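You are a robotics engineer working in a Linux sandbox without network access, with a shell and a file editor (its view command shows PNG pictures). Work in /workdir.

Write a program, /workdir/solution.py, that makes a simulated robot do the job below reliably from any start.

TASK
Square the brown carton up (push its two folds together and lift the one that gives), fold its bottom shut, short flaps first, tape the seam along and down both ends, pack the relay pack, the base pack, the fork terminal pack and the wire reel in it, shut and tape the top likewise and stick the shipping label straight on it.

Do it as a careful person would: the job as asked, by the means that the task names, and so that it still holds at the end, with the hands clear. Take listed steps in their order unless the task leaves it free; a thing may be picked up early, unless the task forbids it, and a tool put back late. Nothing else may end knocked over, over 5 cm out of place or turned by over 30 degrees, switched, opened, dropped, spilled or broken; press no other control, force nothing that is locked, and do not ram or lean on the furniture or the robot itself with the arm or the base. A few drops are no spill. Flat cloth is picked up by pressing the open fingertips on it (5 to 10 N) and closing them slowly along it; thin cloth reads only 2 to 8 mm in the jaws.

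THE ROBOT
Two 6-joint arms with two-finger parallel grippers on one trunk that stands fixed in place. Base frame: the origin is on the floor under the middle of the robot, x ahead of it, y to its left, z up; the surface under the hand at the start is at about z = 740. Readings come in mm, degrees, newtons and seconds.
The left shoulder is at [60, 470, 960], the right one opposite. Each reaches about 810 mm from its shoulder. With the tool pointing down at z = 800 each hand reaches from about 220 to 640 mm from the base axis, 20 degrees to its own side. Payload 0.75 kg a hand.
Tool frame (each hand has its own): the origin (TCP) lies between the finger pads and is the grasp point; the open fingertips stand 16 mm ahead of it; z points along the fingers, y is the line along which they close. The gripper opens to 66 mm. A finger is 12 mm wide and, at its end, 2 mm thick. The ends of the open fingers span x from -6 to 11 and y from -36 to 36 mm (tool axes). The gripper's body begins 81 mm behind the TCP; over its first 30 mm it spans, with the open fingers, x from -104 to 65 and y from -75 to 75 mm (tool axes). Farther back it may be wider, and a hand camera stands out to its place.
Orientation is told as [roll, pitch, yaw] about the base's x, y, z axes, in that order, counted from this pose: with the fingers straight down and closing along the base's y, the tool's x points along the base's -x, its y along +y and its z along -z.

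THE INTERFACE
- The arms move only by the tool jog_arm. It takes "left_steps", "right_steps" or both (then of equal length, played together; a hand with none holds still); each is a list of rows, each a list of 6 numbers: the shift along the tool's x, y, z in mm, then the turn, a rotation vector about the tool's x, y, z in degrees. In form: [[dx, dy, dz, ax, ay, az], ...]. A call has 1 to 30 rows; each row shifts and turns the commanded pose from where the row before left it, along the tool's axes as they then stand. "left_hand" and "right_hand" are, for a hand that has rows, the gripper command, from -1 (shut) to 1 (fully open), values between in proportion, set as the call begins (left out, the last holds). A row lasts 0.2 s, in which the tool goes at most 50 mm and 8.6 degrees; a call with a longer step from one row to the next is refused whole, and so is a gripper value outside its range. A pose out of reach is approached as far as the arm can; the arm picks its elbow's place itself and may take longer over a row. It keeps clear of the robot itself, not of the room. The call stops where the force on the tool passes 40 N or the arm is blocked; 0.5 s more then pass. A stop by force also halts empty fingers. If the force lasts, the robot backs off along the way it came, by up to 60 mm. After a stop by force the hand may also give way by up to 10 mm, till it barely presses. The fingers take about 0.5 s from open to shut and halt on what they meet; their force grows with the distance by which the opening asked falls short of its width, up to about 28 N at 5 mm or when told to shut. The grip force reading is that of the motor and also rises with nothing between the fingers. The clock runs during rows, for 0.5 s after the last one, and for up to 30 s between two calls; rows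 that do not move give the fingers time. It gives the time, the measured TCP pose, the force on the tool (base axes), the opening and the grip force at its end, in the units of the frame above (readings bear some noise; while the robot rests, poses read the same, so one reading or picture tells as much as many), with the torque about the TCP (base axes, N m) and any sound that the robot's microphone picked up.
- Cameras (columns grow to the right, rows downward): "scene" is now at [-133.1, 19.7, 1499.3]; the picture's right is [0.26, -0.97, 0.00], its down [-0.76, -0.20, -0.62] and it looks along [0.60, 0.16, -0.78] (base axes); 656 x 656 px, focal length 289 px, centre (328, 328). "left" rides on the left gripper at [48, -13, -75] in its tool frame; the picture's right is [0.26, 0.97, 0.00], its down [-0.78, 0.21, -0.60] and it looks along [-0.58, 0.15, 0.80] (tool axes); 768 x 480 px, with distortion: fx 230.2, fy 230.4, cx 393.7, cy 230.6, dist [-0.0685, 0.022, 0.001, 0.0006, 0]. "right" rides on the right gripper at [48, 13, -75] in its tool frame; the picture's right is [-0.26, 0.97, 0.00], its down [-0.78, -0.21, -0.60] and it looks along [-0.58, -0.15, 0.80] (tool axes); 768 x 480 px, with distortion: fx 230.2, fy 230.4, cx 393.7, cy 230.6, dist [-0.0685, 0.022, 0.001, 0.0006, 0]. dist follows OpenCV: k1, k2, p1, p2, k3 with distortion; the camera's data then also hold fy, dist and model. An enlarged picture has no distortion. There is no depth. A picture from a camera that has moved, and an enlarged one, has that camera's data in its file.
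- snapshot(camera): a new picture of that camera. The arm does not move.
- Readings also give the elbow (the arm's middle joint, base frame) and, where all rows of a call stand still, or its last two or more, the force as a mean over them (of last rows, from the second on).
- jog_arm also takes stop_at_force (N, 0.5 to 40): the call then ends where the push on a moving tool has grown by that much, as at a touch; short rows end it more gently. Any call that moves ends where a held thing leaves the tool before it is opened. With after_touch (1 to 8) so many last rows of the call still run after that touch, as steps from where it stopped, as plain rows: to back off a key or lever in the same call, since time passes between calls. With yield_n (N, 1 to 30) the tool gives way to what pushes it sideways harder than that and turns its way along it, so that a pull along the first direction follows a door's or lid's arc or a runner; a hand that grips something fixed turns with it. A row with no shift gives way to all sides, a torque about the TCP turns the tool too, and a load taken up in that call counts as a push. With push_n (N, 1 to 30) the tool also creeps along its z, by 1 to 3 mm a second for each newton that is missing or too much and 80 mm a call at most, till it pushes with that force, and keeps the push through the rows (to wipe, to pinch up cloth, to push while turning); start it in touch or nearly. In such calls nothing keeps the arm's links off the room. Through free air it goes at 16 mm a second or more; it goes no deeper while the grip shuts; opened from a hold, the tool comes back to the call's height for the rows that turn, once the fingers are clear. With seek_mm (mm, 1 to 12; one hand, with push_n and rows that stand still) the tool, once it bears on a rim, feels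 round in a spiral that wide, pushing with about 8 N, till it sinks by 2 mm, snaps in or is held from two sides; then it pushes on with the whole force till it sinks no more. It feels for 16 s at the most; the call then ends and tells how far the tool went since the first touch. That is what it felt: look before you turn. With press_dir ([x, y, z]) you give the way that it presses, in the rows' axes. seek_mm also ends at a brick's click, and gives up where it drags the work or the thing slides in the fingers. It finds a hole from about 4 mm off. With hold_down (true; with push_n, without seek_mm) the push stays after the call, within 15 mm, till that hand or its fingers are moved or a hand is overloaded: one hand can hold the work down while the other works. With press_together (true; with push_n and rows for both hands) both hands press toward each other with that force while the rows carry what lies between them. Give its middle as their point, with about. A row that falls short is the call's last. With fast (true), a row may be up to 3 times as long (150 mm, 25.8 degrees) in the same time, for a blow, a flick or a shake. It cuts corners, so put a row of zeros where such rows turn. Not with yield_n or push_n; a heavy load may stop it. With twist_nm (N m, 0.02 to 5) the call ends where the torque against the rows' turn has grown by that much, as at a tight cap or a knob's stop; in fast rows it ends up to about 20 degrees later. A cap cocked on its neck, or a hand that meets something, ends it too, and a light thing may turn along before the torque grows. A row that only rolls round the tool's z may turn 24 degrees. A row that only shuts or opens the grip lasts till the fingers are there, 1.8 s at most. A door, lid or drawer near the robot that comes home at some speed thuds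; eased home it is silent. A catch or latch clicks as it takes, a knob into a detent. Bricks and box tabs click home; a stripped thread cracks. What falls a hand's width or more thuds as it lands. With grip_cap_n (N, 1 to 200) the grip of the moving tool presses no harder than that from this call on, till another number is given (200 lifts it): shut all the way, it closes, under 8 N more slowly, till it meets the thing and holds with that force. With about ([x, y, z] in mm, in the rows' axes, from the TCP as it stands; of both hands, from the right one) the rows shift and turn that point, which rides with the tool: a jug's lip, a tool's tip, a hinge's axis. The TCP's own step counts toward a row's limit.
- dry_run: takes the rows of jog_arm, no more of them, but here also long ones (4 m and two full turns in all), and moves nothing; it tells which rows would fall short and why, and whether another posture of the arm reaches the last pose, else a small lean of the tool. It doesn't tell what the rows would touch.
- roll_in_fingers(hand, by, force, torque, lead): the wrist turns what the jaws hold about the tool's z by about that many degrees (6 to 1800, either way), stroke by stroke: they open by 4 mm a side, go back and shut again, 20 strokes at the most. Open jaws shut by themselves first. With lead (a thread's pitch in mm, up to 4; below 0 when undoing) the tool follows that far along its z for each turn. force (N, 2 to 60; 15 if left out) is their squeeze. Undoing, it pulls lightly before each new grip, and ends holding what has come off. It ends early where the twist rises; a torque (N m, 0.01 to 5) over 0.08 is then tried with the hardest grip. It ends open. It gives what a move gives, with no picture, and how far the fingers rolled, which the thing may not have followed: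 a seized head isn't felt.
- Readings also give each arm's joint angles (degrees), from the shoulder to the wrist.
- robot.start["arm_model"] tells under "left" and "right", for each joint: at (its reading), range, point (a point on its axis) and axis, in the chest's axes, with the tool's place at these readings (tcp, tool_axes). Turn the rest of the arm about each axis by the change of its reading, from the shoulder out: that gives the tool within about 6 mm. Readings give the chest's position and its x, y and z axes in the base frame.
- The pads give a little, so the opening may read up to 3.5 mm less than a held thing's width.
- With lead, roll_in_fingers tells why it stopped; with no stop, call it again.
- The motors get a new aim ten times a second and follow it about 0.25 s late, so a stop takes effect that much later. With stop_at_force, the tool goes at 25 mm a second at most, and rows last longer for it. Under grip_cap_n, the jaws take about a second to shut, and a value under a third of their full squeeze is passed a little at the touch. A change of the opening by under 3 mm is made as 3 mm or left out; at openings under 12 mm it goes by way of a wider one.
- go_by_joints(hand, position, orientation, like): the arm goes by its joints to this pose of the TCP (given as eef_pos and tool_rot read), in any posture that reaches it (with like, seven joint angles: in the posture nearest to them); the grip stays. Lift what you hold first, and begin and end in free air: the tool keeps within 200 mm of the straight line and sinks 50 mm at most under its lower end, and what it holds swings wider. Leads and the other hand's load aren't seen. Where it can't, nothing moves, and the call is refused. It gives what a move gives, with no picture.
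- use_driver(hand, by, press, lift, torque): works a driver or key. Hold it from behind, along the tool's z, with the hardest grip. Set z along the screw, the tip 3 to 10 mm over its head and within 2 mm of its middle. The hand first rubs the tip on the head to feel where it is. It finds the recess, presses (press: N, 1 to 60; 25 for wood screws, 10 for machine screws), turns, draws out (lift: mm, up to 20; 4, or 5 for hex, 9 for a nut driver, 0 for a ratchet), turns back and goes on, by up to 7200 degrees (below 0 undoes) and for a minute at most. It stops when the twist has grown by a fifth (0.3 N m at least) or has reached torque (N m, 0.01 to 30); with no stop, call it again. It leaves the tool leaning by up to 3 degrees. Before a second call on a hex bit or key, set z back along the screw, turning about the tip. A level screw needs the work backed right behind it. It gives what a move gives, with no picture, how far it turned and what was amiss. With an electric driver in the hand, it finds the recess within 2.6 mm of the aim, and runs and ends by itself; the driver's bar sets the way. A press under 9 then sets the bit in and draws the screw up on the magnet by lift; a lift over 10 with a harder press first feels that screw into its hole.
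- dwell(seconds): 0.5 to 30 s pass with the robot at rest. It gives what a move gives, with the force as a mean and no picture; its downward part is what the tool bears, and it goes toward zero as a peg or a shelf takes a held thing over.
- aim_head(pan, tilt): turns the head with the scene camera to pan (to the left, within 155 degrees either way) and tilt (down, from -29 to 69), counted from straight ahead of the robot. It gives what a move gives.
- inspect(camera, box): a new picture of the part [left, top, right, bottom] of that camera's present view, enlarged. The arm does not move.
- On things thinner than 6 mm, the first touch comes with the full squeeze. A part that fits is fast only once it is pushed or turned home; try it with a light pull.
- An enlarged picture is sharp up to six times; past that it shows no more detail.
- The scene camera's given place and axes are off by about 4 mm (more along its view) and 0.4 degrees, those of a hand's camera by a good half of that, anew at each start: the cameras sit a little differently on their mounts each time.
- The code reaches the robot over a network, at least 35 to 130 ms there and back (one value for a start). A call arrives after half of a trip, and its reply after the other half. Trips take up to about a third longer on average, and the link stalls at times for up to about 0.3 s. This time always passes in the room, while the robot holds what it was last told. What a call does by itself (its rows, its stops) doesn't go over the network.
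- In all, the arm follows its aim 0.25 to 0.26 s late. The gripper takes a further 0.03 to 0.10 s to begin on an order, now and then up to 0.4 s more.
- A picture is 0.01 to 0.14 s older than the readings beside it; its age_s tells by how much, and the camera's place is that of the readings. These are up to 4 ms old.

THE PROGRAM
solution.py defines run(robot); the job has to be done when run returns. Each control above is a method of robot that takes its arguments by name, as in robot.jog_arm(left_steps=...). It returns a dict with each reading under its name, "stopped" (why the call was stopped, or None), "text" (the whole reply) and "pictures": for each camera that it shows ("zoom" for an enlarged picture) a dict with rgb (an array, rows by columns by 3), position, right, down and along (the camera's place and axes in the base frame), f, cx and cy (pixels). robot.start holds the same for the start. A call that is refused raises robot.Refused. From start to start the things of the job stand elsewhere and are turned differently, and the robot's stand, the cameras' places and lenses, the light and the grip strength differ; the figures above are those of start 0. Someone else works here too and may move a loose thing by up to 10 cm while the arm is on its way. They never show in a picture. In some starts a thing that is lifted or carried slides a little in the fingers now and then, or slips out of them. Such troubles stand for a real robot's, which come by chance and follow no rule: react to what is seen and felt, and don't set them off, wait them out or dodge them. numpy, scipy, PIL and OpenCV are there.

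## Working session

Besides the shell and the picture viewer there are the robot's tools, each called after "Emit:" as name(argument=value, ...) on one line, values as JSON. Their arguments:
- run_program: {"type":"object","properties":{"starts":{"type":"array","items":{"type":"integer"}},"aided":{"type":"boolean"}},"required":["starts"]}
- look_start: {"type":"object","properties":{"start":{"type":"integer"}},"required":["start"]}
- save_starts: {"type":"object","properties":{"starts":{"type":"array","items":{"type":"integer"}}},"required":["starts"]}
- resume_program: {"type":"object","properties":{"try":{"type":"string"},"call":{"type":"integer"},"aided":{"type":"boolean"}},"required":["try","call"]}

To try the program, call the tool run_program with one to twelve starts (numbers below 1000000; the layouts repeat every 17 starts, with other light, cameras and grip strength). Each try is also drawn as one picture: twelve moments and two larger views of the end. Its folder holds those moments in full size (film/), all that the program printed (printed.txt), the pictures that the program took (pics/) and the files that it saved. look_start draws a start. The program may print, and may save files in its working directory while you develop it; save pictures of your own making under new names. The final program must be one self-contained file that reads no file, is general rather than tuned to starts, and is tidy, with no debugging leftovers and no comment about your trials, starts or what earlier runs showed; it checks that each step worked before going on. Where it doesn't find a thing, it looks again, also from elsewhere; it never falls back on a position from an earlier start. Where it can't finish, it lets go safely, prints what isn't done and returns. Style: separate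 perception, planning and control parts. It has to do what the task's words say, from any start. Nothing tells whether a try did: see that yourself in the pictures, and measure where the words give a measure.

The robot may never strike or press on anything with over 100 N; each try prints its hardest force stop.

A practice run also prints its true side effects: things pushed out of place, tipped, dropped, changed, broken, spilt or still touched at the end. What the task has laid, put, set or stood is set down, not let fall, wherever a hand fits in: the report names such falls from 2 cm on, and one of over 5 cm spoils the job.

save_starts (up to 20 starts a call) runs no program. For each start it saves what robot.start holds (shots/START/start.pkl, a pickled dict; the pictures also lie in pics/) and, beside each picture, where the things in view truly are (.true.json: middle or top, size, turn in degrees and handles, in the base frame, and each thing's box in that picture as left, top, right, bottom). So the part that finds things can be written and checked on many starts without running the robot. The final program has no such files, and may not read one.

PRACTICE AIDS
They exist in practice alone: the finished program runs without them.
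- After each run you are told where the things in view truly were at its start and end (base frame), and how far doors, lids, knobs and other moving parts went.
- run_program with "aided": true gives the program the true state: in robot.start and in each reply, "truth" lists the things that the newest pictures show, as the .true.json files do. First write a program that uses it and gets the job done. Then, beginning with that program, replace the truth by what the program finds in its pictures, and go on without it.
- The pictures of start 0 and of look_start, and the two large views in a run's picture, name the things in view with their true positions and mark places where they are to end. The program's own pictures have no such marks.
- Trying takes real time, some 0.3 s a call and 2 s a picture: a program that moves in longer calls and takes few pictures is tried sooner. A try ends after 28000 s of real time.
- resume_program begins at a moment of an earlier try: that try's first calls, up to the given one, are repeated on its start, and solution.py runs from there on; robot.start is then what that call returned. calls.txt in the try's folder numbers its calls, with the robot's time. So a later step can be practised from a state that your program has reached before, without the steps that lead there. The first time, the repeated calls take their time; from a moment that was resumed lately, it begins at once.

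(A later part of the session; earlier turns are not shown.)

```bash
cd /workdir; ls runs runs/002*/ runs/002*/*/; head -40 runs/002*/printed.txt; cat runs/002*/calls.txt | cut -c1-200; cd runs/002*; python3 -c "
from PIL import Image
import glob
fs=sorted(glob.glob('**/z?.png',recursive=True))
W=Image.new('RGB',(3*656,3*656))
for i,f in enumerate(fs): W.paste(Image.open(f),((i%3)*656,(i//3)*656))
W.save('/workdir/v/a.png')"
```

```text
runs:
002_start16

runs/002_start16/:
calls.txt
film
film.png
pics
printed.txt
solution.py
z0.png
z1.png
z2.png
z3.png
z4.png
z5.png
z6.png
z7.png
z8.png

runs/002_start16/film/:
00_0s.png
01_0s.png
02_6s.png
03_6s.png
04_6s.png
05_6s.png
06_6s.png
07_6s.png
08_6s.png
09_6s.png
10_9s.png
11_9s.png

runs/002_start16/pics/:
000_left.json
000_left.png
000_right.json
000_right.png
000_scene.json
000_scene.png
003_scene.json
003_scene.png
004_zoom.json
004_zoom.png
005_zoom.json
005_zoom.png
006_zoom.json
006_zoom.png
007_zoom.json
007_zoom.png
008_zoom.json
008_zoom.png
009_zoom.json
009_zoom.png
010_zoom.json
010_zoom.png
011_zoom.json
011_zoom.png
012_zoom.json
012_zoom.png
/workdir/runs/002_start16 3.13.15 (main, Aug  5 2026, 12:25:43) [GCC 15.3.0]
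['Refused', 'start']
clock: 5.6
left_eef_pos: [356.2, 675.7, 956.0]
left_tool_rot: [-1.0, 1.2, 0.2]
left_wrist_force: [0.0, -0.5, -0.2]
left_moment: [0.07, 0.08, 0.05]
left_opening: 65.9
left_grasp_force: 0.1
left_joint angles: [-34.8, 4.5, 0.0, 104.7, 0.1, 72.4, -34.7]
left_elbow: [127.8, 517.1, 1254.1]
right_eef_pos: [296.7, -571.4, 1082.2]
right_tool_rot: [0.3, 0.9, 0.2]
right_wrist_force: [-4.5, 2.9, -4.1]
right_moment: [-0.07, -0.04, -0.09]
right_opening: 65.9
right_grasp_force: 0.1
right_joint angles: [-23.1, -18.5, 0.0, 104.9, -0.1, 94.5, -23.3]
right_elbow: [23.9, -455.0, 1263.0]
right joints allow a turn about the tool's z of: [190.0, -150.0]
chest position: [-0.1, 0.0, 959.8]
chest axes: [[1.0, 0.0, 0.0], [0.0, 1.0, 0.0], [0.0, 0.0, 1.0]]
head pan, tilt: [-4.7, 55.4]
dict_keys(['stopped', 'text', 'clock', 'left_eef_pos', 'left_tool_rot', 'left_wrist_force', 'left_moment', 'left_opening', 'left_grasp_force', 'left_joint angles', 'left_elbow', 'right_eef_pos', 'right_tool_rot', 'right_wrist_force', 'right_moment', 'right_opening', 'right_grasp_force', 'right_joint angles', 'right_elbow', "right joints allow a turn about the tool's z of", 'chest position', 'chest axes', 'head pan, tilt', 'truth', 'pictures']) dict_keys([])
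taken
{'name': 'relay pack', 'centre': [304.0, 82.0, 759.0], 'size': [50.0, 90.0, 38.0], 'yaw': -95.0, 'tilt': 0, 'foot_top_z': [740.0, 778.0]}
{'name': 'brown carton inside', 'top': [308.0, -177.0, 818.0], 'size': [208.0, 138.0], 'yaw': -93.0}
{'name': 'base pack', 'centre': [403.0, 233.0, 757.0], 'size': [52.0, 82.0, 34.0], 'yaw': 103.0, 'tilt': 0, 'foot_top_z': [740.0, 774.0]}
{'name': 'fork terminal pack', 'centre': [414.0, 15.0, 755.0], 'size': [46.0, 66.0, 30.0], 'yaw': 156.0, 'tilt': 0, 'foot_top_z': [740.0, 770.0]}
{'name': 'wire reel', 'centre': [525.0, 138.0, 758.0], 'size': [56.0, 56.0, 36.0], 'yaw': -33.0, 'tilt': 0, 'foot_top_z': [740.0, 776.0]}
{'name': 'shipping label', 'centre': [514.0, 19.0, 815.0], 'size': [76.0, 114.0, 0.0], 'yaw': -89.0, 'tilt': 0, 'foot_top_z': [814.0, 816.0]}
{'name': 'red tape gun', 'centre': [421.0, -537.0, 769.0], 'size': [307.0, 125.0, 58.0], 'yaw': 18.0, 'tilt': 0, 'foot_top_z': [740.0, 798.0], 'handles': [[337.0, -582.0, 769.0]]}
{'name': 'brown carton back wall', 'centre': [345.0, -329.0, 751.0], 'moves': 'turns', 'axis': [-1.0, 0.05, 0.0], 'pivot': [339.0, -439.0, 749.0], 'now': 178.0, 'shut_open': [90.0, 0.0]}
{'name': 'brown carton back bottom flap', 'centre': [256.0, -325.0, 751.0], 'handles': [[225.0, -359.0, 751.0]], 'moves': 'turns', 'axis': [-0.05, -1.0, 0.0], 'pivot': [294.0, -326.0, 751.0], 'now': 0.0, 'shut_open': [90.0, 0.0]}
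{'name': 'brown carton back top flap', 'centre': [433.0, -334.0, 751.0], 'handles': [[463.0, -335.0, 751.0]], 'moves': 'turns', 'axis': [0.05, 1.0, 0.0], 'pivot': [395.0, -332.0, 751.0], 'now': 0.0, 'shut_open': [90.0, 0.0]}
5.47 times; it has an f, cx and cy of its own
{'position': array([-134.8,   -5.8, 1494.2]), 'right': array([-0.0812, -0.9967,  0.    ]), 'down': array([-0.82  ,  0.0668, -0.5685]), 'along': array([ 0.5666, -0.0462, -0.8227]), 'f': 1660.7, 'cx': 645.1, 'cy': 371.7, 'age_s': 0.022} (656, 656, 3)
1 5.6 s jog_arm
2 5.7 s snapshot
3 5.8 s inspect
4 6.2 s inspect
5 6.6 s inspect
6 7.0 s inspect
7 7.3 s inspect
8 7.7 s inspect
9 8.1 s inspect
10 8.5 s inspect
11 8.9 s inspect
```

View /workdir/v/a.png

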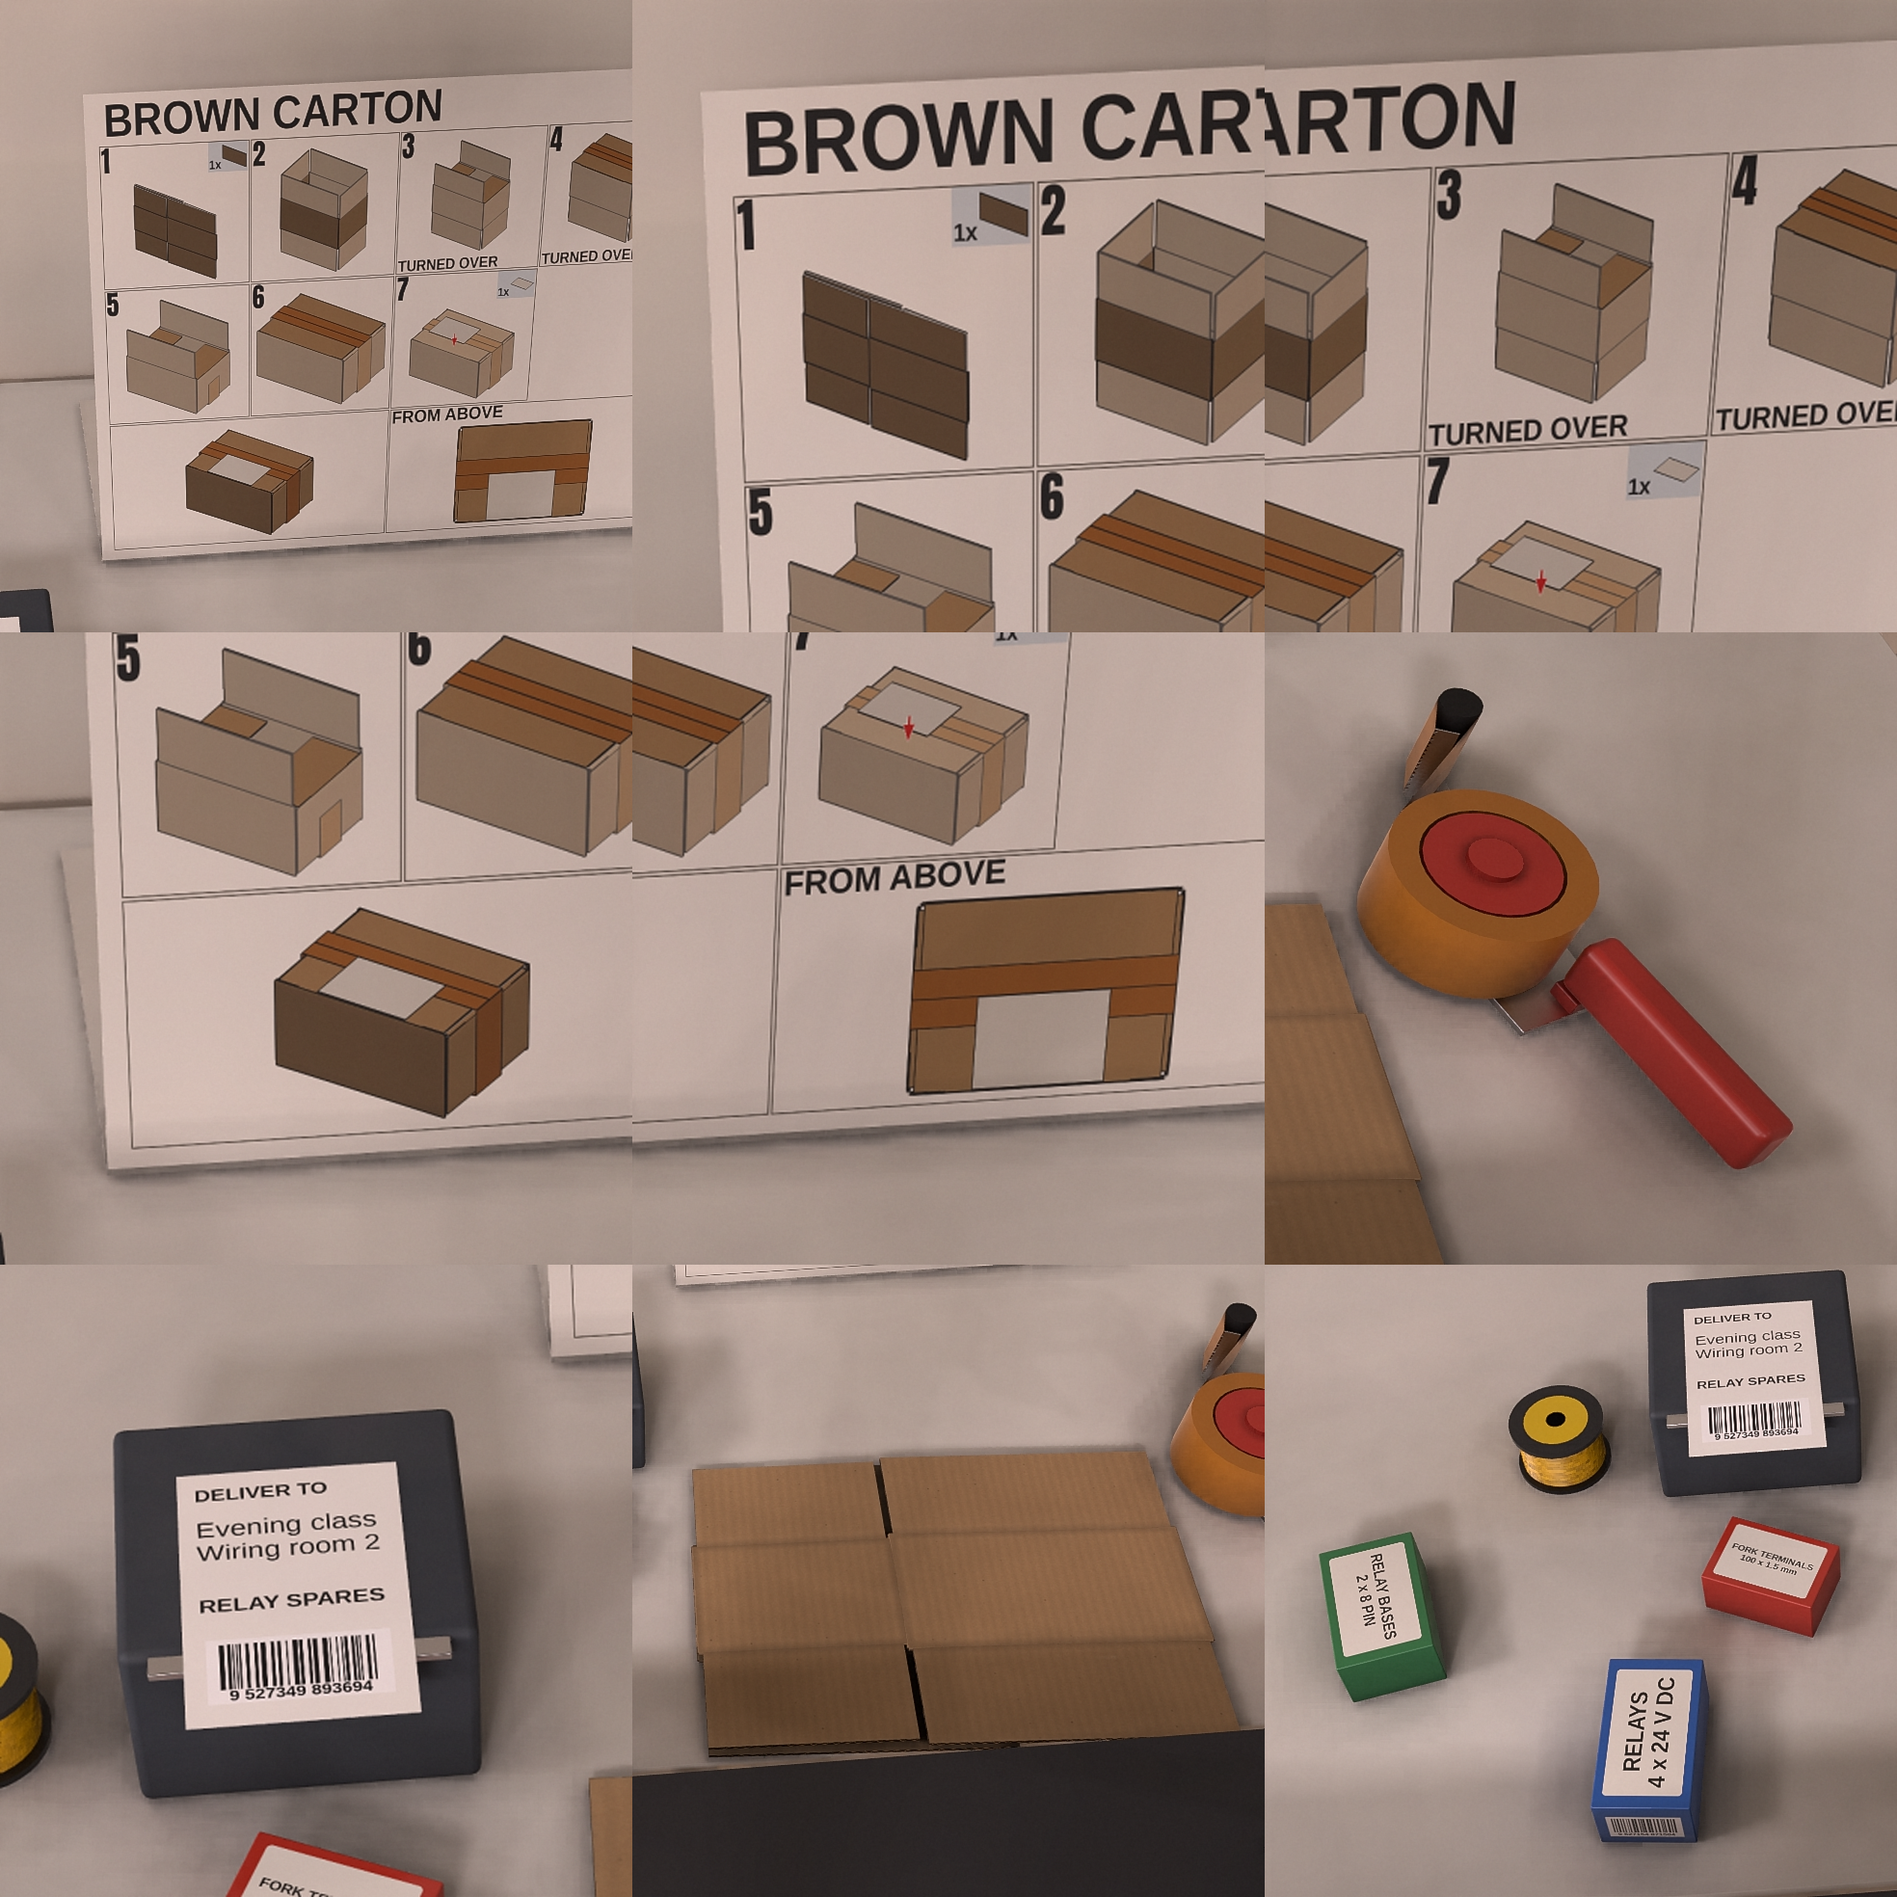

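View /workdir/runs/002_start16/film.png

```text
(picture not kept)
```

```bash
cd /workdir; mkdir -p dev; cat > dev/k.py <<'EOF'
import pickle, numpy as np
from scipy.spatial.transform import Rotation as Ro
np.set_printoptions(precision=3,suppress=True,linewidth=160)
for s in (0,5):
  d=pickle.load(open(f'/workdir/shots/{s}/start.pkl','rb'))
  for h in ('left','right'):
    m=d['arm_model'][h]
    R=np.eye(3);t=np.zeros(3)
    for i in range(7):
        a=np.array(m['axis'][i]);p=np.array(m['point'][i])
        if s==0: print(h,i,R@p+t,R@a)
        if np.linalg.norm(a)<.5: continue
        r=Ro.from_rotvec(a/np.linalg.norm(a)*np.radians(-m['at'][i])).as_matrix()
        t=R@(p-r@p)+t;R=R@r
    print(R@np.array(m['tcp'])+t);print((R@np.array(m['tool_axes']).T).T.ravel(), (R@np.array(m['tool_axes'])).T.ravel())
    R0=np.diag([-1.,1,-1])
    print((Ro.from_euler('xyz',d[h+'_tool_rot'],degrees=True).as_matrix()@R0).T.ravel(), m['tool_axes'])
for s in range(17):
  d=pickle.load(open(f'/workdir/shots/{s}/start.pkl','rb'))
  p=d['pictures']
  print(s,d['left_eef_pos'],d['right_eef_pos'],d['head pan, tilt'],p['scene']['position'],p['scene']['f'],p['left']['f'],p['left']['cx'],p['left']['dist'],p['left']['model'])
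EOF
python3 dev/k.py
```

```text
left 0 [ 60. 470. -48.] [ 0.  0. -1.]
left 1 [ 60. 470.   0.] [-0.  1.  0.]
left 2 [ 60. 470.   0.] [0. 0. 0.]
left 3 [119.583 469.967 299.953] [-0.  1.  0.]
left 4 [119.553 469.985 499.942] [-0. -0. -1.]
left 5 [119.541 470.032 599.905] [0. 1. 0.]
left 6 [119.513 470.037 704.628] [-0. -0. -1.]
[119.454 470.05  799.648]
[ 1.    -0.001  0.001  0.001  1.    -0.    -0.001  0.     1.   ] [ 1.    -0.001  0.032  0.001  1.    -0.    -0.032  0.     0.999]
[-1.     0.003  0.016  0.004  1.     0.014 -0.016  0.014 -1.   ] [[-0.9999, 0.0029, 0.0158], [0.0031, 0.9999, 0.0135], [-0.0157, 0.0136, -0.9998]]
right 0 [  60.  -470.   -48.1] [0. 0. 1.]
right 1 [  60. -470.    0.] [-0.  1.  0.]
right 2 [  60. -470.    0.] [0. 0. 0.]
right 3 [ 119.523 -469.967  299.969] [-0.  1. -0.]
right 4 [ 119.499 -469.994  499.942] [-0. -0.  1.]
right 5 [ 119.529 -469.986  600.041] [-0.  1.  0.]
right 6 [ 119.617 -469.977  704.771] [-0.  0.  1.]
[ 119.519 -469.914  799.693]
[ 1.     0.001  0.001 -0.001  1.    -0.    -0.001  0.     1.   ] [ 1.     0.001  0.029 -0.001  1.     0.    -0.029 -0.     1.   ]
[-1.    -0.003  0.014 -0.004  1.    -0.017 -0.014 -0.018 -1.   ] [[-0.9999, -0.004, 0.0139], [-0.0043, 0.9998, -0.0174], [-0.0139, -0.0175, -0.9998]]
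[119.576 470.033 799.838]
[ 1.    -0.001  0.001  0.001  1.     0.    -0.001  0.     1.   ] [ 1.    -0.001  0.027  0.001  1.    -0.    -0.027  0.     1.   ]
[-1.     0.003  0.014  0.004  1.     0.017 -0.014  0.018 -1.   ] [[-0.9999, 0.0035, 0.0134], [0.0037, 0.9998, 0.0182], [-0.0134, 0.0183, -0.9997]]
[ 119.736 -470.021  799.766]
[ 1.     0.001  0.001 -0.001  1.    -0.    -0.001  0.     1.   ] [ 1.     0.001  0.028 -0.001  1.     0.    -0.028 -0.     1.   ]
[-1.    -0.003  0.014 -0.004  1.    -0.014 -0.014 -0.014 -1.   ] [[-0.9999, -0.0041, 0.0135], [-0.0042, 0.9999, -0.0136], [-0.0134, -0.0137, -0.9998]]
0 [356.2, 218.4, 1028.8] [330.8, -122.6, 1006.7] [14.9, 51.4] [-133.1   19.7 1499.3] 289.4 230.2 393.7 [-0.069  0.022  0.001  0.001  0.   ] radial
1 [324.5, 141.4, 1061.5] [354.9, -219.7, 1036.8] [-2.3, 59.0] [-138.7   -2.7 1489.7] 284.7 230.2 393.7 [-0.069  0.022  0.001  0.001  0.   ] radial
2 [348.9, 56.5, 1021.2] [302.0, -184.6, 1075.9] [-1.8, 50.5] [-129.7   -2.4 1500.5] 295.9 230.2 393.7 [-0.069  0.022  0.001  0.001  0.   ] radial
3 [329.0, 130.7, 1053.2] [317.4, -155.2, 1022.6] [-1.8, 52.9] [-132.    -2.4 1497.3] 321.4 230.2 393.7 [-0.069  0.022  0.001  0.001  0.   ] radial
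4 [285.7, 45.1, 1070.7] [400.3, -379.4, 981.7] [-2.5, 57.8] [-137.3   -3.  1491.2] 319.8 230.2 393.7 [-0.069  0.022  0.001  0.001  0.   ] radial
5 [335.0, 113.7, 1041.0] [356.9, -216.8, 1034.5] [-1.2, 47.1] [-126.7   -1.7 1505.1] 265.7 230.2 393.7 [-0.069  0.022  0.001  0.001  0.   ] radial
6 [346.2, 67.8, 1017.7] [344.2, -278.6, 987.4] [-6.8, 46.2] [-126.3   -9.5 1506.5] 251.1 230.2 393.7 [-0.069  0.022  0.001  0.001  0.   ] radial
7 [336.2, 111.4, 1047.5] [364.6, -203.0, 1000.0] [10.5, 51.3] [-131.7   13.9 1499.5] 246.4 230.2 393.7 [-0.069  0.022  0.001  0.001  0.   ] radial
8 [287.0, 33.2, 1035.1] [349.4, -322.7, 1007.4] [-14.1, 55.6] [-136.9  -17.6 1493.8] 296.3 230.2 393.7 [-0.069  0.022  0.001  0.001  0.   ] radial
9 [335.0, 111.6, 992.7] [314.1, -162.7, 1074.3] [-7.3, 54.1] [-133.9   -9.3 1495.7] 245.5 230.2 393.7 [-0.069  0.022  0.001  0.001  0.   ] radial
10 [392.5, 314.7, 1011.3] [349.6, -33.7, 1007.9] [1.0, 41.9] [-122.4    1.5 1512.8] 249.3 230.2 393.7 [-0.069  0.022  0.001  0.001  0.   ] radial
11 [272.7, 97.2, 1069.8] [312.9, -165.1, 1056.2] [-7.8, 48.1] [-128.2  -10.7 1503.8] 268.8 230.2 393.7 [-0.069  0.022  0.001  0.001  0.   ] radial
12 [287.9, 1.2, 945.6] [408.5, -315.5, 994.2] [-3.9, 61.4] [-141.6   -4.4 1486.8] 265.0 230.2 393.7 [-0.069  0.022  0.001  0.001  0.   ] radial
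13 [351.6, 685.2, 1016.0] [355.5, -218.8, 1037.7] [3.9, 48.1] [-127.6    5.5 1503.8] 304.2 230.2 393.7 [-0.069  0.022  0.001  0.001  0.   ] radial
14 [349.5, 51.1, 1017.6] [359.3, -361.8, 1037.0] [-5.0, 42.0] [-122.8   -7.4 1512.6] 256.9 230.2 393.7 [-0.069  0.022  0.001  0.001  0.   ] radial
15 [346.4, 66.9, 982.9] [376.1, -254.5, 980.4] [-10.8, 54.7] [-135.2  -13.7 1495. ] 256.8 230.2 393.7 [-0.069  0.022  0.001  0.001  0.   ] radial
16 [356.2, 676.0, 956.1] [370.6, -273.9, 982.2] [-4.7, 55.4] [-134.8   -5.8 1494.2] 303.8 230.2 393.7 [-0.069  0.022  0.001  0.001  0.   ] radial
```

```bash
cd /workdir; cat > dev/lib.py <<'EOF'
import numpy as np, pickle, time, math, cv2
from scipy.spatial.transform import Rotation as Ro
from PIL import Image
np.set_printoptions(precision=1,suppress=True,linewidth=180)
A=lambda *v: np.array(v,float)
HANDS=('left','right')
SH={'left':A(60,470,960),'right':A(60,-470,960)}
SG={'left':A(-1,1,1,-1,1,-1),'right':A(1,1,1,1,1,1)}
LO=A(-175,-104,2,-175,-105,-175);HI=A(175,70,178,175,126,175)
DOWN=np.diag([-1.,1,-1])
X,Y,Z=np.eye(3)
def unit(v): v=np.asarray(v,float); return v/np.linalg.norm(v)
def rv(v): return cv2.Rodrigues(np.radians(np.asarray(v,float)))[0]
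def logr(R): return np.degrees(Ro.from_matrix(R).as_rotvec())
def rx(a): c,s=math.cos(math.radians(a)),math.sin(math.radians(a)); return np.array([[1,0,0],[0,c,-s],[0,s,c]])
def ry(a): c,s=math.cos(math.radians(a)),math.sin(math.radians(a)); return np.array([[c,0,s],[0,1,0],[-s,0,c]])
def rz(a): c,s=math.cos(math.radians(a)),math.sin(math.radians(a)); return np.array([[c,-s,0],[s,c,0],[0,0,1]])
def T(p=(0,0,0),R=np.eye(3)):
    M=np.eye(4);M[:3,:3]=R;M[:3,3]=p;return M
def inv(M): return T(-M[:3,:3].T@M[:3,3],M[:3,:3].T)
def ap(M,P): return np.asarray(P,float)@M[:3,:3].T+M[:3,3]
def axes(z,y=None,x=None):
    z=unit(z)
    if y is not None:
        y=np.asarray(y,float);y=unit(y-z*(y@z));x=np.cross(y,z)
    else:
        x=np.asarray(x,float);x=unit(x-z*(x@z));y=np.cross(z,x)
    return np.column_stack([x,y,z])
def fk(h,q,all=False):
    q=np.asarray(q)*SG[h]
    R1=rz(q[0])@ry(q[1]);e=SH[h]+R1@A(59.55,0,300)
    R2=R1@ry(q[2]);w=e+R2@A(0,0,300)
    R=R2@rz(q[3])@ry(q[4])@rz(q[5])
    M=T(w+R@A(0,0,199.8),R)
    return (M,e,w) if all else M
def wrap(a): return (a+180)%360-180
def ik(h,M):
    w=M[:3,3]-M[:3,2]*199.8-SH[h]
    q0=math.degrees(math.atan2(w[1],w[0]));r=math.hypot(w[0],w[1]);d=math.hypot(r,w[2])
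    L1=math.hypot(59.55,300);off=math.degrees(math.atan2(59.55,300))
    c=(d*d-L1*L1-300*300)/(2*L1*300)
    if abs(c)>1: return []
    b=math.acos(c)
    q1=math.degrees(math.atan2(r,w[2])-math.atan2(300*math.sin(b),L1+300*c))-off
    q2=math.degrees(b)+off
    W=(rz(q0)@ry(q1+q2)).T@M[:3,:3]
    out=[]
    for s in (1,-1):
        q4=s*math.degrees(math.acos(np.clip(W[2,2],-1,1)))
        q3=math.degrees(math.atan2(s*W[1,2],s*W[0,2]));q5=math.degrees(math.atan2(s*W[2,1],-s*W[2,0]))
        out.append(A(q0,q1,q2,q3,q4,q5)*SG[h])
    return out
def margin(q): return min((q-LO).min(),(HI-q).min())
def interp(M0,M1,t):
    return T(M0[:3,3]*(1-t)+M1[:3,3]*t,M0[:3,:3]@rv(logr(M0[:3,:3].T@M1[:3,:3])*t))
def rpy(M): return Ro.from_matrix(M[:3,:3]@DOWN).as_euler('xyz',degrees=True)
def pose_of(r,h): return T(r[h+'_eef_pos'],Ro.from_euler('xyz',r[h+'_tool_rot'],degrees=True).as_matrix()@DOWN)
def q_of(r,h): return np.delete(np.array(r[h+'_joint angles'],float),2)
def camT(p): 
    R=np.column_stack([p['right'],p['down'],p['along']]);u,_,v=np.linalg.svd(R);return T(p['position'],u@v)
def project(p,P,C=None):
    Q=ap(inv(camT(p) if C is None else C),P);x=Q[...,0]/Q[...,2];y=Q[...,1]/Q[...,2]
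    if 'dist' in p:
        k1,k2,p1,p2,k3=p['dist'];r2=x*x+y*y;g=1+k1*r2+k2*r2*r2+k3*r2**3
        x,y=x*g+2*p1*x*y+p2*(r2+2*x*x),y*g+p1*(r2+2*y*y)+2*p2*x*y
    return np.stack([x*p['f']+p['cx'],y*p.get('fy',p['f'])+p['cy']],-1)
def rays(p,uv,C=None):
    uv=np.asarray(uv,float).reshape(-1,1,2)
    K=np.array([[p['f'],0,p['cx']],[0,p.get('fy',p['f']),p['cy']],[0,0,1]])
    n=cv2.undistortPointsIter(uv,K,np.array(p.get('dist',np.zeros(5)),float),None,None,(3,30,1e-6)).reshape(-1,2)
    C=camT(p) if C is None else C
    d=np.c_[n,np.ones(len(n))]@C[:3,:3].T
    return C[:3,3],d/np.linalg.norm(d,axis=1,keepdims=True)
def onplane(p,uv,z,C=None):
    o,d=rays(p,uv,C);return o+d*((z-o[2])/d[:,2])[:,None]

class Bot:
    def __init__(s,robot,cmd=None):
        s.robot=robot;s.r=robot.start;s.log=[];s.truth={};s.n=0;s.t0=time.time()
        s.cmd={h:pose_of(s.r,h) for h in HANDS} if cmd is None else cmd
        s.take(s.r)
    def take(s,r):
        if 'left_eef_pos' in r: s.r=r
        for t in r.get('truth',[]) or []: s.truth[t['name']]=dict(t,n=s.n)
    def call(s,name,**kw):
        r=getattr(s.robot,name)(**kw);s.n+=1;s.take(r)
        s.log.append(dict(name=name,kw=kw,r={k:v for k,v in r.items() if k!='pictures'},cmd={h:m.copy() for h,m in s.cmd.items()}))
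        return r
    def save(s): pickle.dump(s.log,open('log.pkl','wb'))
    def at(s,h): return pose_of(s.r,h)
    def q(s,h): return q_of(s.r,h)
    def f(s,h): return np.array(s.r[h+'_wrist_force'])
    def show(s,tag='',hands=HANDS):
        for h in hands:
            M=s.at(h);C=s.cmd[h]
            print(f"#{s.n} {tag} t{s.r['clock']:.0f} {h[0]} p{M[:3,3]} e{M[:3,3]-C[:3,3]} re{logr(M[:3,:3]@C[:3,:3].T)} F{s.f(h)} o{s.r[h+'_opening']}",s.r['stopped'] or '',s.r.get('sound',''))
    def play(s,paths,grip={},**kw):
        n=max(len(p) for p in paths.values())
        for i in range(0,n,30):
            a=dict(kw)
            for h,p in paths.items():
                rows=[]
                for j in range(i,min(n,i+30)):
                    M=p[min(j,len(p)-1)];D=inv(s.cmd[h])@M;s.cmd[h]=M
                    rows.append([float(v) for v in np.r_[D[:3,3],logr(D[:3,:3])]])
                a[h+'_steps']=rows
                if h in grip: a[h+'_hand']=float(np.clip(grip[h]/33-1,-1,1))
            r=s.call('jog_arm',**a)
            if r['stopped']:
                print('STOP',r['stopped'])
                for h in paths: s.cmd[h]=s.at(h)
                s.log[-1]['cmd']={h:m.copy() for h,m in s.cmd.items()}
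                break
        return r
    def move(s,left=None,right=None,v=25,w=7,grip={},tag=None,wait=0,**kw):
        g={h:(m if isinstance(m,list) else [m]) for h,m in (('left',left),('right',right)) if m is not None}
        for h in grip: g.setdefault(h,[s.cmd[h]])
        paths={h:[] for h in g};cur={h:s.cmd[h] for h in g}
        for k in range(max(map(len,g.values()))):
            nx={h:g[h][min(k,len(g[h])-1)] for h in g}
            n=max(1,*[math.ceil(max(np.linalg.norm(nx[h][:3,3]-cur[h][:3,3])/v,np.linalg.norm(logr(cur[h][:3,:3].T@nx[h][:3,:3]))/w)-1e-6) for h in g])
            for h in g: paths[h]+=[interp(cur[h],nx[h],(j+1)/n) for j in range(n)]
            cur=nx
        for h in g: paths[h]+=[cur[h]]*wait
        r=s.play(paths,grip,**kw)
        if tag is not None: s.show(tag,list(g))
        return r
    def pic(s,cam,name=None):
        r=s.call('snapshot',camera=cam);p=r['pictures'][cam]
        if name: s.keep(p,name,r)
        return p
    def keep(s,p,name,r):
        Image.fromarray(p['rgb']).save(name+'.png');pickle.dump(dict({k:v for k,v in p.items() if k!='rgb'},truth=r.get('truth'),r={k:v for k,v in s.r.items() if k!='pictures'}),open(name+'.pkl','wb'))
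    def zoom(s,P,size,name=None):
        if not hasattr(s,'sc'): s.sc=s.robot.start['pictures'].get('scene') or s.pic('scene')
        u,v=project(s.sc,P);d=size/2*s.sc['f']/ap(inv(camT(s.sc)),P)[2]
        u=np.clip(u,d,656-d);v=np.clip(v,d,656-d)
        r=s.call('inspect',camera='scene',box=[int(u-d),int(v-d),int(u-d)+int(2*d),int(v-d)+int(2*d)]);p=r['pictures']['zoom']
        if name: s.keep(p,name,r)
        return p
    def carton(s):
        o=[]
        for k,t in s.truth.items():
            if k.startswith('brown carton') and t['n']==s.n:
                if 'now' in t: o.append(''.join(w[0] if w!='back' else 'k' for w in k.split()[2:])+f"={t['now']:.0f}")
                elif 'centre' in t: o.append(f"C{t['centre']} y{t['yaw']} t{t['tilt']}")
        print('   carton',' '.join(sorted(o)))
def load(path):
    p=pickle.load(open(path+'.pkl','rb'));p['rgb']=np.array(Image.open(path+'.png').convert('RGB'));return p
EOF
cat > dev/m.py <<'EOF'
import sys,glob,os
from PIL import Image,ImageDraw
# usage: m.py run cols width pattern...
run=sorted(glob.glob(f'/workdir/runs/{sys.argv[1]}*'))[-1] if sys.argv[1]!='-' else sorted(glob.glob('/workdir/runs/*'))[-1]
cols=int(sys.argv[2]);w=int(sys.argv[3])
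fs=[f for p in sys.argv[4:] for f in sorted(glob.glob(f'{run}/{p}.png'))]
ims=[Image.open(f).convert('RGB') for f in fs];ims=[i.resize((w,int(i.height*w/i.width)),Image.LANCZOS) for i in ims]
rows=[ims[i:i+cols] for i in range(0,len(ims),cols)];H=[max(i.height for i in r) for r in rows]
W=Image.new('RGB',(cols*w,sum(H)));d=ImageDraw.Draw(W)
for k,(f,i) in enumerate(zip(fs,ims)):
    xy=((k%cols)*w,sum(H[:k//cols]));W.paste(i,xy);d.text((xy[0]+3,xy[1]+2),os.path.basename(f)[:-4],fill=(255,255,0),stroke_width=1,stroke_fill=(0,0,0))
W.save('/workdir/v/a.png');print(run,W.size)
EOF
cat > solution.py <<'EOF'
import sys; sys.path.insert(0,'/workdir/dev')
from lib import *
def run(robot):
    b=Bot(robot)
    try:
        b.show()
        for i in range(3): b.move(right=b.cmd['right'],tag='zero')
        for i in range(6): b.move(right=T((0,-2,2))@b.cmd['right'],tag='small')
        G=A(480,-530,770)
        views=[(A(0,0,-1),A(-1,0,0),200),(A(0,-.7,-.7),A(0,0,1),200),(A(0,.7,-.7),A(0,0,1),200),(A(.1,-.9,-.45),A(0,0,1),220)]
        Cm=T((48,13,-75),axes((-.58,-.15,.8),y=(-.78,-.21,-.6)))
        for i,(d,up,dist) in enumerate(views):
            M=T(G-unit(d)*dist,axes(d,y=-up))@inv(Cm)
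            M[:3,:3]=M[:3,:3]@ry(-20)
            M[:3,3]=G-unit(d)*dist-M[:3,:3]@Cm[:3,3]
            print(M[:3,3],ik('right',M))
            try:
                b.move(right=T((0,0,60))@b.cmd['right'])
                r=b.call('go_by_joints',hand='right',position=list(M[:3,3]+A(0,0,80)),orientation=list(rpy(M)))
                b.cmd['right']=T((0,0,80))@M;b.show('joints',['right']);print(b.q('right'))
                b.move(right=M,tag='view')
                p=b.pic('right',f'g{i}')
                u,v=project(p,A(520,-530,770))
                r=b.call('inspect',camera='right',box=[int(u-110),max(0,int(v-90)),int(u+110),max(0,int(v-90))+180]);b.keep(r['pictures']['zoom'],f'h{i}',r)
                b.zoom(b.at('right')[:3,3]-80*M[:3,2],400,f'k{i}')
            except robot.Refused as e: print(e)
        print(time.time()-b.t0)
    finally: b.save()
EOF
```

```text
(no output)
```

Emit:
run_program(starts=[16], aided=true)

```text
start 16: the program ran to its end; ended at 31 s after 33 calls; force stops 1, the hardest at 53 N; side effects: none; picture: runs/003_start16/film.png
truly, at the start (base frame, mm): relay pack middle [304.0, 82.0, 759.0], turned -95.0 degrees; brown carton inside top [308.0, -177.0, 818.0], turned -93.0 degrees; base pack middle [403.0, 233.0, 757.0], turned 103.0 degrees; fork terminal pack middle [414.0, 15.0, 755.0], turned 156.0 degrees; wire reel middle [525.0, 138.0, 758.0], turned -33.0 degrees; shipping label middle [514.0, 19.0, 815.0], turned -89.0 degrees; brown carton back wall middle [345.0, -329.0, 751.0], turned to 178.0 degrees (shut 90.0, open 0.0); brown carton back top flap middle [433.0, -334.0, 751.0], turned to 0.0 degrees (shut 90.0, open 0.0); brown carton back bottom flap middle [256.0, -325.0, 751.0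], turned to 0.0 degrees (shut 90.0, open 0.0); brown carton front top flap middle [441.0, -184.0, 742.0], turned to 0.0 degrees (shut 90.0, open 0.0); brown carton left wall middle [354.0, -144.0, 748.0], turned to 2.0 degrees (shut 90.0, open 0.0); brown carton left top flap middle [439.0, -149.0, 748.0], turned to 0.0 degrees (shut 90.0, open 0.0); brown carton front bottom flap middle [264.0, -175.0, 742.0], turned to 0.0 degrees (shut 90.0, open 0.0); brown carton left bottom flap middle [269.0, -140.0, 748.0], turned to 0.0 degrees (shut 90.0, open 0.0); red tape gun middle [421.0, -537.0, 769.0], turned 18.0 degrees; label feeder middle [540.0, 19.0, 777.0], turned -89.0 degrees
truly, at the end (base frame, mm): relay pack middle [304.0, 82.0, 759.0], turned -95.0 degrees; brown carton inside top [242.0, -95.0, 818.0], turned -96.0 degrees; base pack middle [403.0, 233.0, 757.0], turned 103.0 degrees; fork terminal pack middle [404.0, 47.0, 755.0], turned 137.0 degrees; wire reel middle [525.0, 138.0, 758.0], turned -33.0 degrees; shipping label middle [514.0, 19.0, 815.0], turned -89.0 degrees; red tape gun middle [472.0, -442.0, 769.0], turned 136.0 degrees; brown carton back top flap middle [358.0, -258.0, 751.0], turned to 0.0 degrees (shut 90.0, open 0.0); brown carton back wall middle [270.0, -249.0, 751.0], turned to 178.0 degrees (shut 90.0, open 0.0); brown carton front top flap middle [374.0, -109.0, 742.0], turned to 0.0 degrees (shut 90.0, open 0.0); brown carton back bottom flap middle [182.0, -239.0, 751.0], turned to 0.0 degrees (shut 90.0, open 0.0); carton leaflet middle [797.0, -294.0, 873.0], turned -89.0 degrees; brown carton left top flap middle [374.0, -74.0, 748.0], turned to 0.0 degrees (shut 90.0, open 0.0); brown carton left wall middle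 [290.0, -65.0, 748.0], turned to 2.0 degrees (shut 90.0, open 0.0); label feeder middle [540.0, 19.0, 777.0], turned -89.0 degrees; brown carton left bottom flap middle [205.0, -55.0, 748.0], turned to 0.0 degrees (shut 90.0, open 0.0)
truly, parts that move: brown carton back wall turns from 90 (shut) to 0 (open) degrees: 178 at the start, 178 to 178 on the way, 178 at the end; brown carton back top flap turns from 90 (shut) to 0 (open) degrees: 0 at the start, 0 to 0 on the way, 0 at the end; brown carton back bottom flap turns from 90 (shut) to 0 (open) degrees: 0 at the start, 0 to 0 on the way, 0 at the end; brown carton front top flap turns from 90 (shut) to 0 (open) degrees: 0 at the start, 0 to 0 on the way, 0 at the end; brown carton left wall turns from 90 (shut) to 0 (open) degrees: 2 at the start, 2 to 2 on the way, 2 at the end; brown carton left top flap turns from 90 (shut) to 0 (open) degrees: 0 at the start, 0 to 0 on the way, 0 at the end; brown carton front bottom flap turns from 90 (shut) to 0 (open) degrees: 0 at the start, 0 to 0 on the way, 0 at the end; brown carton left bottom flap turns from 90 (shut) to 0 (open) degrees: 0 at the start, 0 to 0 on the way, 0 at the end
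2  982.2] e[ 0.2 -0.3  0. ] re[-0.1 -0.   0. ] F[-1.  -0.8 -0.6] o65.9  
#4 small t3 r p[ 369.7 -274.7  982.6] e[-0.9  1.2 -1.6] re[-0.3  0.2  0. ] F[-0.6  0.  -1.2] o65.9  
#5 small t4 r p[ 369.2 -276.3  982.5] e[-1.4  1.6 -3.7] re[-0.5  0.5 -0.1] F[ 0.   1.2 -3.4] o65.9  
#6 small t5 r p[ 369.3 -278.5  983. ] e[-1.3  1.4 -5.2] re[-0.6  0.7 -0.1] F[ 1.2  2.9 -3.4] o65.9  
#7 small t6 r p[ 369.2 -279.5  985.2] e[-1.4  2.4 -5. ] re[-0.5  0.6 -0.1] F[ 2.4  3.1 -2.6] o65.9  
#8 small t6 r p[ 369.4 -281.8  986.8] e[-1.2  2.1 -5.4] re[-0.6  0.7 -0.1] F[ 2.2  1.5 -3.6] o65.9  
#9 small t7 r p[ 369.  -283.4  988.5] e[-1.6  2.5 -5.7] re[-0.6  0.7 -0.1] F[ 1.9  2.1 -3.8] o65.9  
[ 505.  -524.7  883.7] [array([ -8. ,  36.1,  72.1,   2.3,  89.7, -21.8]), array([  -8. ,   36.1,   72.1, -177.7,  -89.7,  158.2])]
#11 joints t10 r p[ 501.7 -525.5  956.4] e[-3.3 -0.8 -7.3] re[-0.1  1.4 -0.5] F[-12.5   1.6  -2.2] o65.9  
[ -8.2  32.9  63.8   2.2 102.6 -20.9]
#12 view t12 r p[ 503.1 -525.6  879. ] e[-1.9 -0.9 -4.7] re[-0.2  0.7 -0.5] F[1.3 0.4 2.7] o65.9  
[ 474.7 -431.9  832.7] [array([ 26.5,  46.2,  85.5, -49. ,  92.4, -56. ]), array([ 26.5,  46.2,  85.5, 131. , -92.4, 124. ])]
#17 joints t16 r p[ 473.6 -431.8  908.3] e[-1.1  0.1 -4.4] re[ 0.4  0.2 -0.5] F[1.4 1.2 1.9] o65.9  
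[ 26.3  37.3  85.3 -49.1  98.5 -63. ]
#18 view t17 r p[ 471.  -433.8  829.7] e[-3.7 -1.9 -3. ] re[-0.1  1.2  0. ] F[-5.  -3.1  3.9] o65.9  
[ 485.3 -628.1  832.7] [array([-39.3,  53.8,  69.4,  48.3,  99.3,  28.1]), array([ -39.3,   53.8,   69.4, -131.7,  -99.3, -151.9])]
#23 joints t22 r p[ 482.  -626.   904.6] e[-3.3  2.1 -8.1] re[0.2 1.  0.5] F[-7.6  5.4  1.5] o65.9  
[-39.2  45.9  69.8  49.1 105.   34.5]
#24 view t24 r p[ 482.  -624.8  828.1] e[-3.3  3.3 -4.6] re[0.4 1.1 0.1] F[-2.8  3.   3.2] o65.9  
[ 460.3 -400.5  807.1] [array([ 34. ,  57.8,  82.6, -58.6, 102.6, -48.2]), array([  34. ,   57.8,   82.6,  121.4, -102.6,  131.8])]
#29 joints t29 r p[ 455.4 -403.9  873.4] e[ -4.9  -3.4 -13.7] re[-0.9  1.5 -0.5] F[ 0.3  1.  -4.4] o65.9  
[ 33.9  48.1  87.4 -59.7 106.2 -54.1]
STOP stopped in row 4 (right hand): the force on the tool passed its limit at 53 N (the readings are from after the stop); the commanded pose is now the measured one
#30 view t30 r p[ 458.4 -403.4  835.6] e[0. 0. 0.] re[0. 0. 0.] F[3.2 2.8 1.2] o65.9 stopped in row 4 (right hand): the force on the tool passed its limit at 53 N (the readings are from after the stop); the commanded pose is now the measured one 
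33.72588396072388
```

```bash
cd /workdir; head -c 1800 runs/003*/printed.txt; python3 dev/m.py - 4 480 'g?' 'h?' 'k?'
```

```text
#0  t0 l p[356.2 676.  956.1] e[0. 0. 0.] re[0. 0. 0.] F[0.3 0.7 0.3] o65.9  
#0  t0 r p[ 370.6 -273.9  982.2] e[0. 0. 0.] re[0. 0. 0.] F[-0.6 -0.4  1.2] o65.9  
#1 zero t1 r p[ 370.8 -274.2  982.2] e[ 0.2 -0.3  0. ] re[-0.1 -0.   0. ] F[-0.8 -0.5  0.2] o65.9  
#2 zero t2 r p[ 370.8 -274.2  982.2] e[ 0.2 -0.3  0. ] re[-0.1 -0.   0. ] F[-0.5 -0.9  0.3] o65.9  
#3 zero t2 r p[ 370.8 -274.2  982.2] e[ 0.2 -0.3  0. ] re[-0.1 -0.   0. ] F[-1.  -0.8 -0.6] o65.9  
#4 small t3 r p[ 369.7 -274.7  982.6] e[-0.9  1.2 -1.6] re[-0.3  0.2  0. ] F[-0.6  0.  -1.2] o65.9  
#5 small t4 r p[ 369.2 -276.3  982.5] e[-1.4  1.6 -3.7] re[-0.5  0.5 -0.1] F[ 0.   1.2 -3.4] o65.9  
#6 small t5 r p[ 369.3 -278.5  983. ] e[-1.3  1.4 -5.2] re[-0.6  0.7 -0.1] F[ 1.2  2.9 -3.4] o65.9  
#7 small t6 r p[ 369.2 -279.5  985.2] e[-1.4  2.4 -5. ] re[-0.5  0.6 -0.1] F[ 2.4  3.1 -2.6] o65.9  
#8 small t6 r p[ 369.4 -281.8  986.8] e[-1.2  2.1 -5.4] re[-0.6  0.7 -0.1] F[ 2.2  1.5 -3.6] o65.9  
#9 small t7 r p[ 369.  -283.4  988.5] e[-1.6  2.5 -5.7] re[-0.6  0.7 -0.1] F[ 1.9  2.1 -3.8] o65.9  
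[ 505.  -524.7  883.7] [array([ -8. ,  36.1,  72.1,   2.3,  89.7, -21.8]), array([  -8. ,   36.1,   72.1, -177.7,  -89.7,  158.2])]
#11 joints t10 r p[ 501.7 -525.5  956.4] e[-3.3 -0.8 -7.3] re[-0.1  1.4 -0.5] F[-12.5   1.6  -2.2] o65.9  
[ -8.2  32.9  63.8   2.2 102.6 -20.9]
#12 view t12 r p[ 503.1 -525.6  879. ] e[-1.9 -0.9 -4.7] re[-0.2  0.7 -0.5] F[1.3 0.4 2.7] o65.9  
[ 474.7 -431.9  832.7] [array([ 26.5,  46.2,  85.5, -49. ,  92.4, -56. ]), array([ 26.5,  46.2,  85.5, 131. , -92.4, 124. ])]
#17 joints t16 r p[ 473.6 -431.8  908.3] e[-1.1  0.1 -4.4] re[ 0.4  0.2 -0.5] F[1.4 1.2 1.9] o65.9  
[ 26.3  37.3  85.3 -49.1  98.5 -63. ]
#18 view t17 r p[ 471.  -433.8  829.7] e[-3.7 -1.9 -3. ] re[-0.1  1.2  0. ] F[-5.  -3.1  3./workdir/runs/003_start16 (1920, 1080)
```

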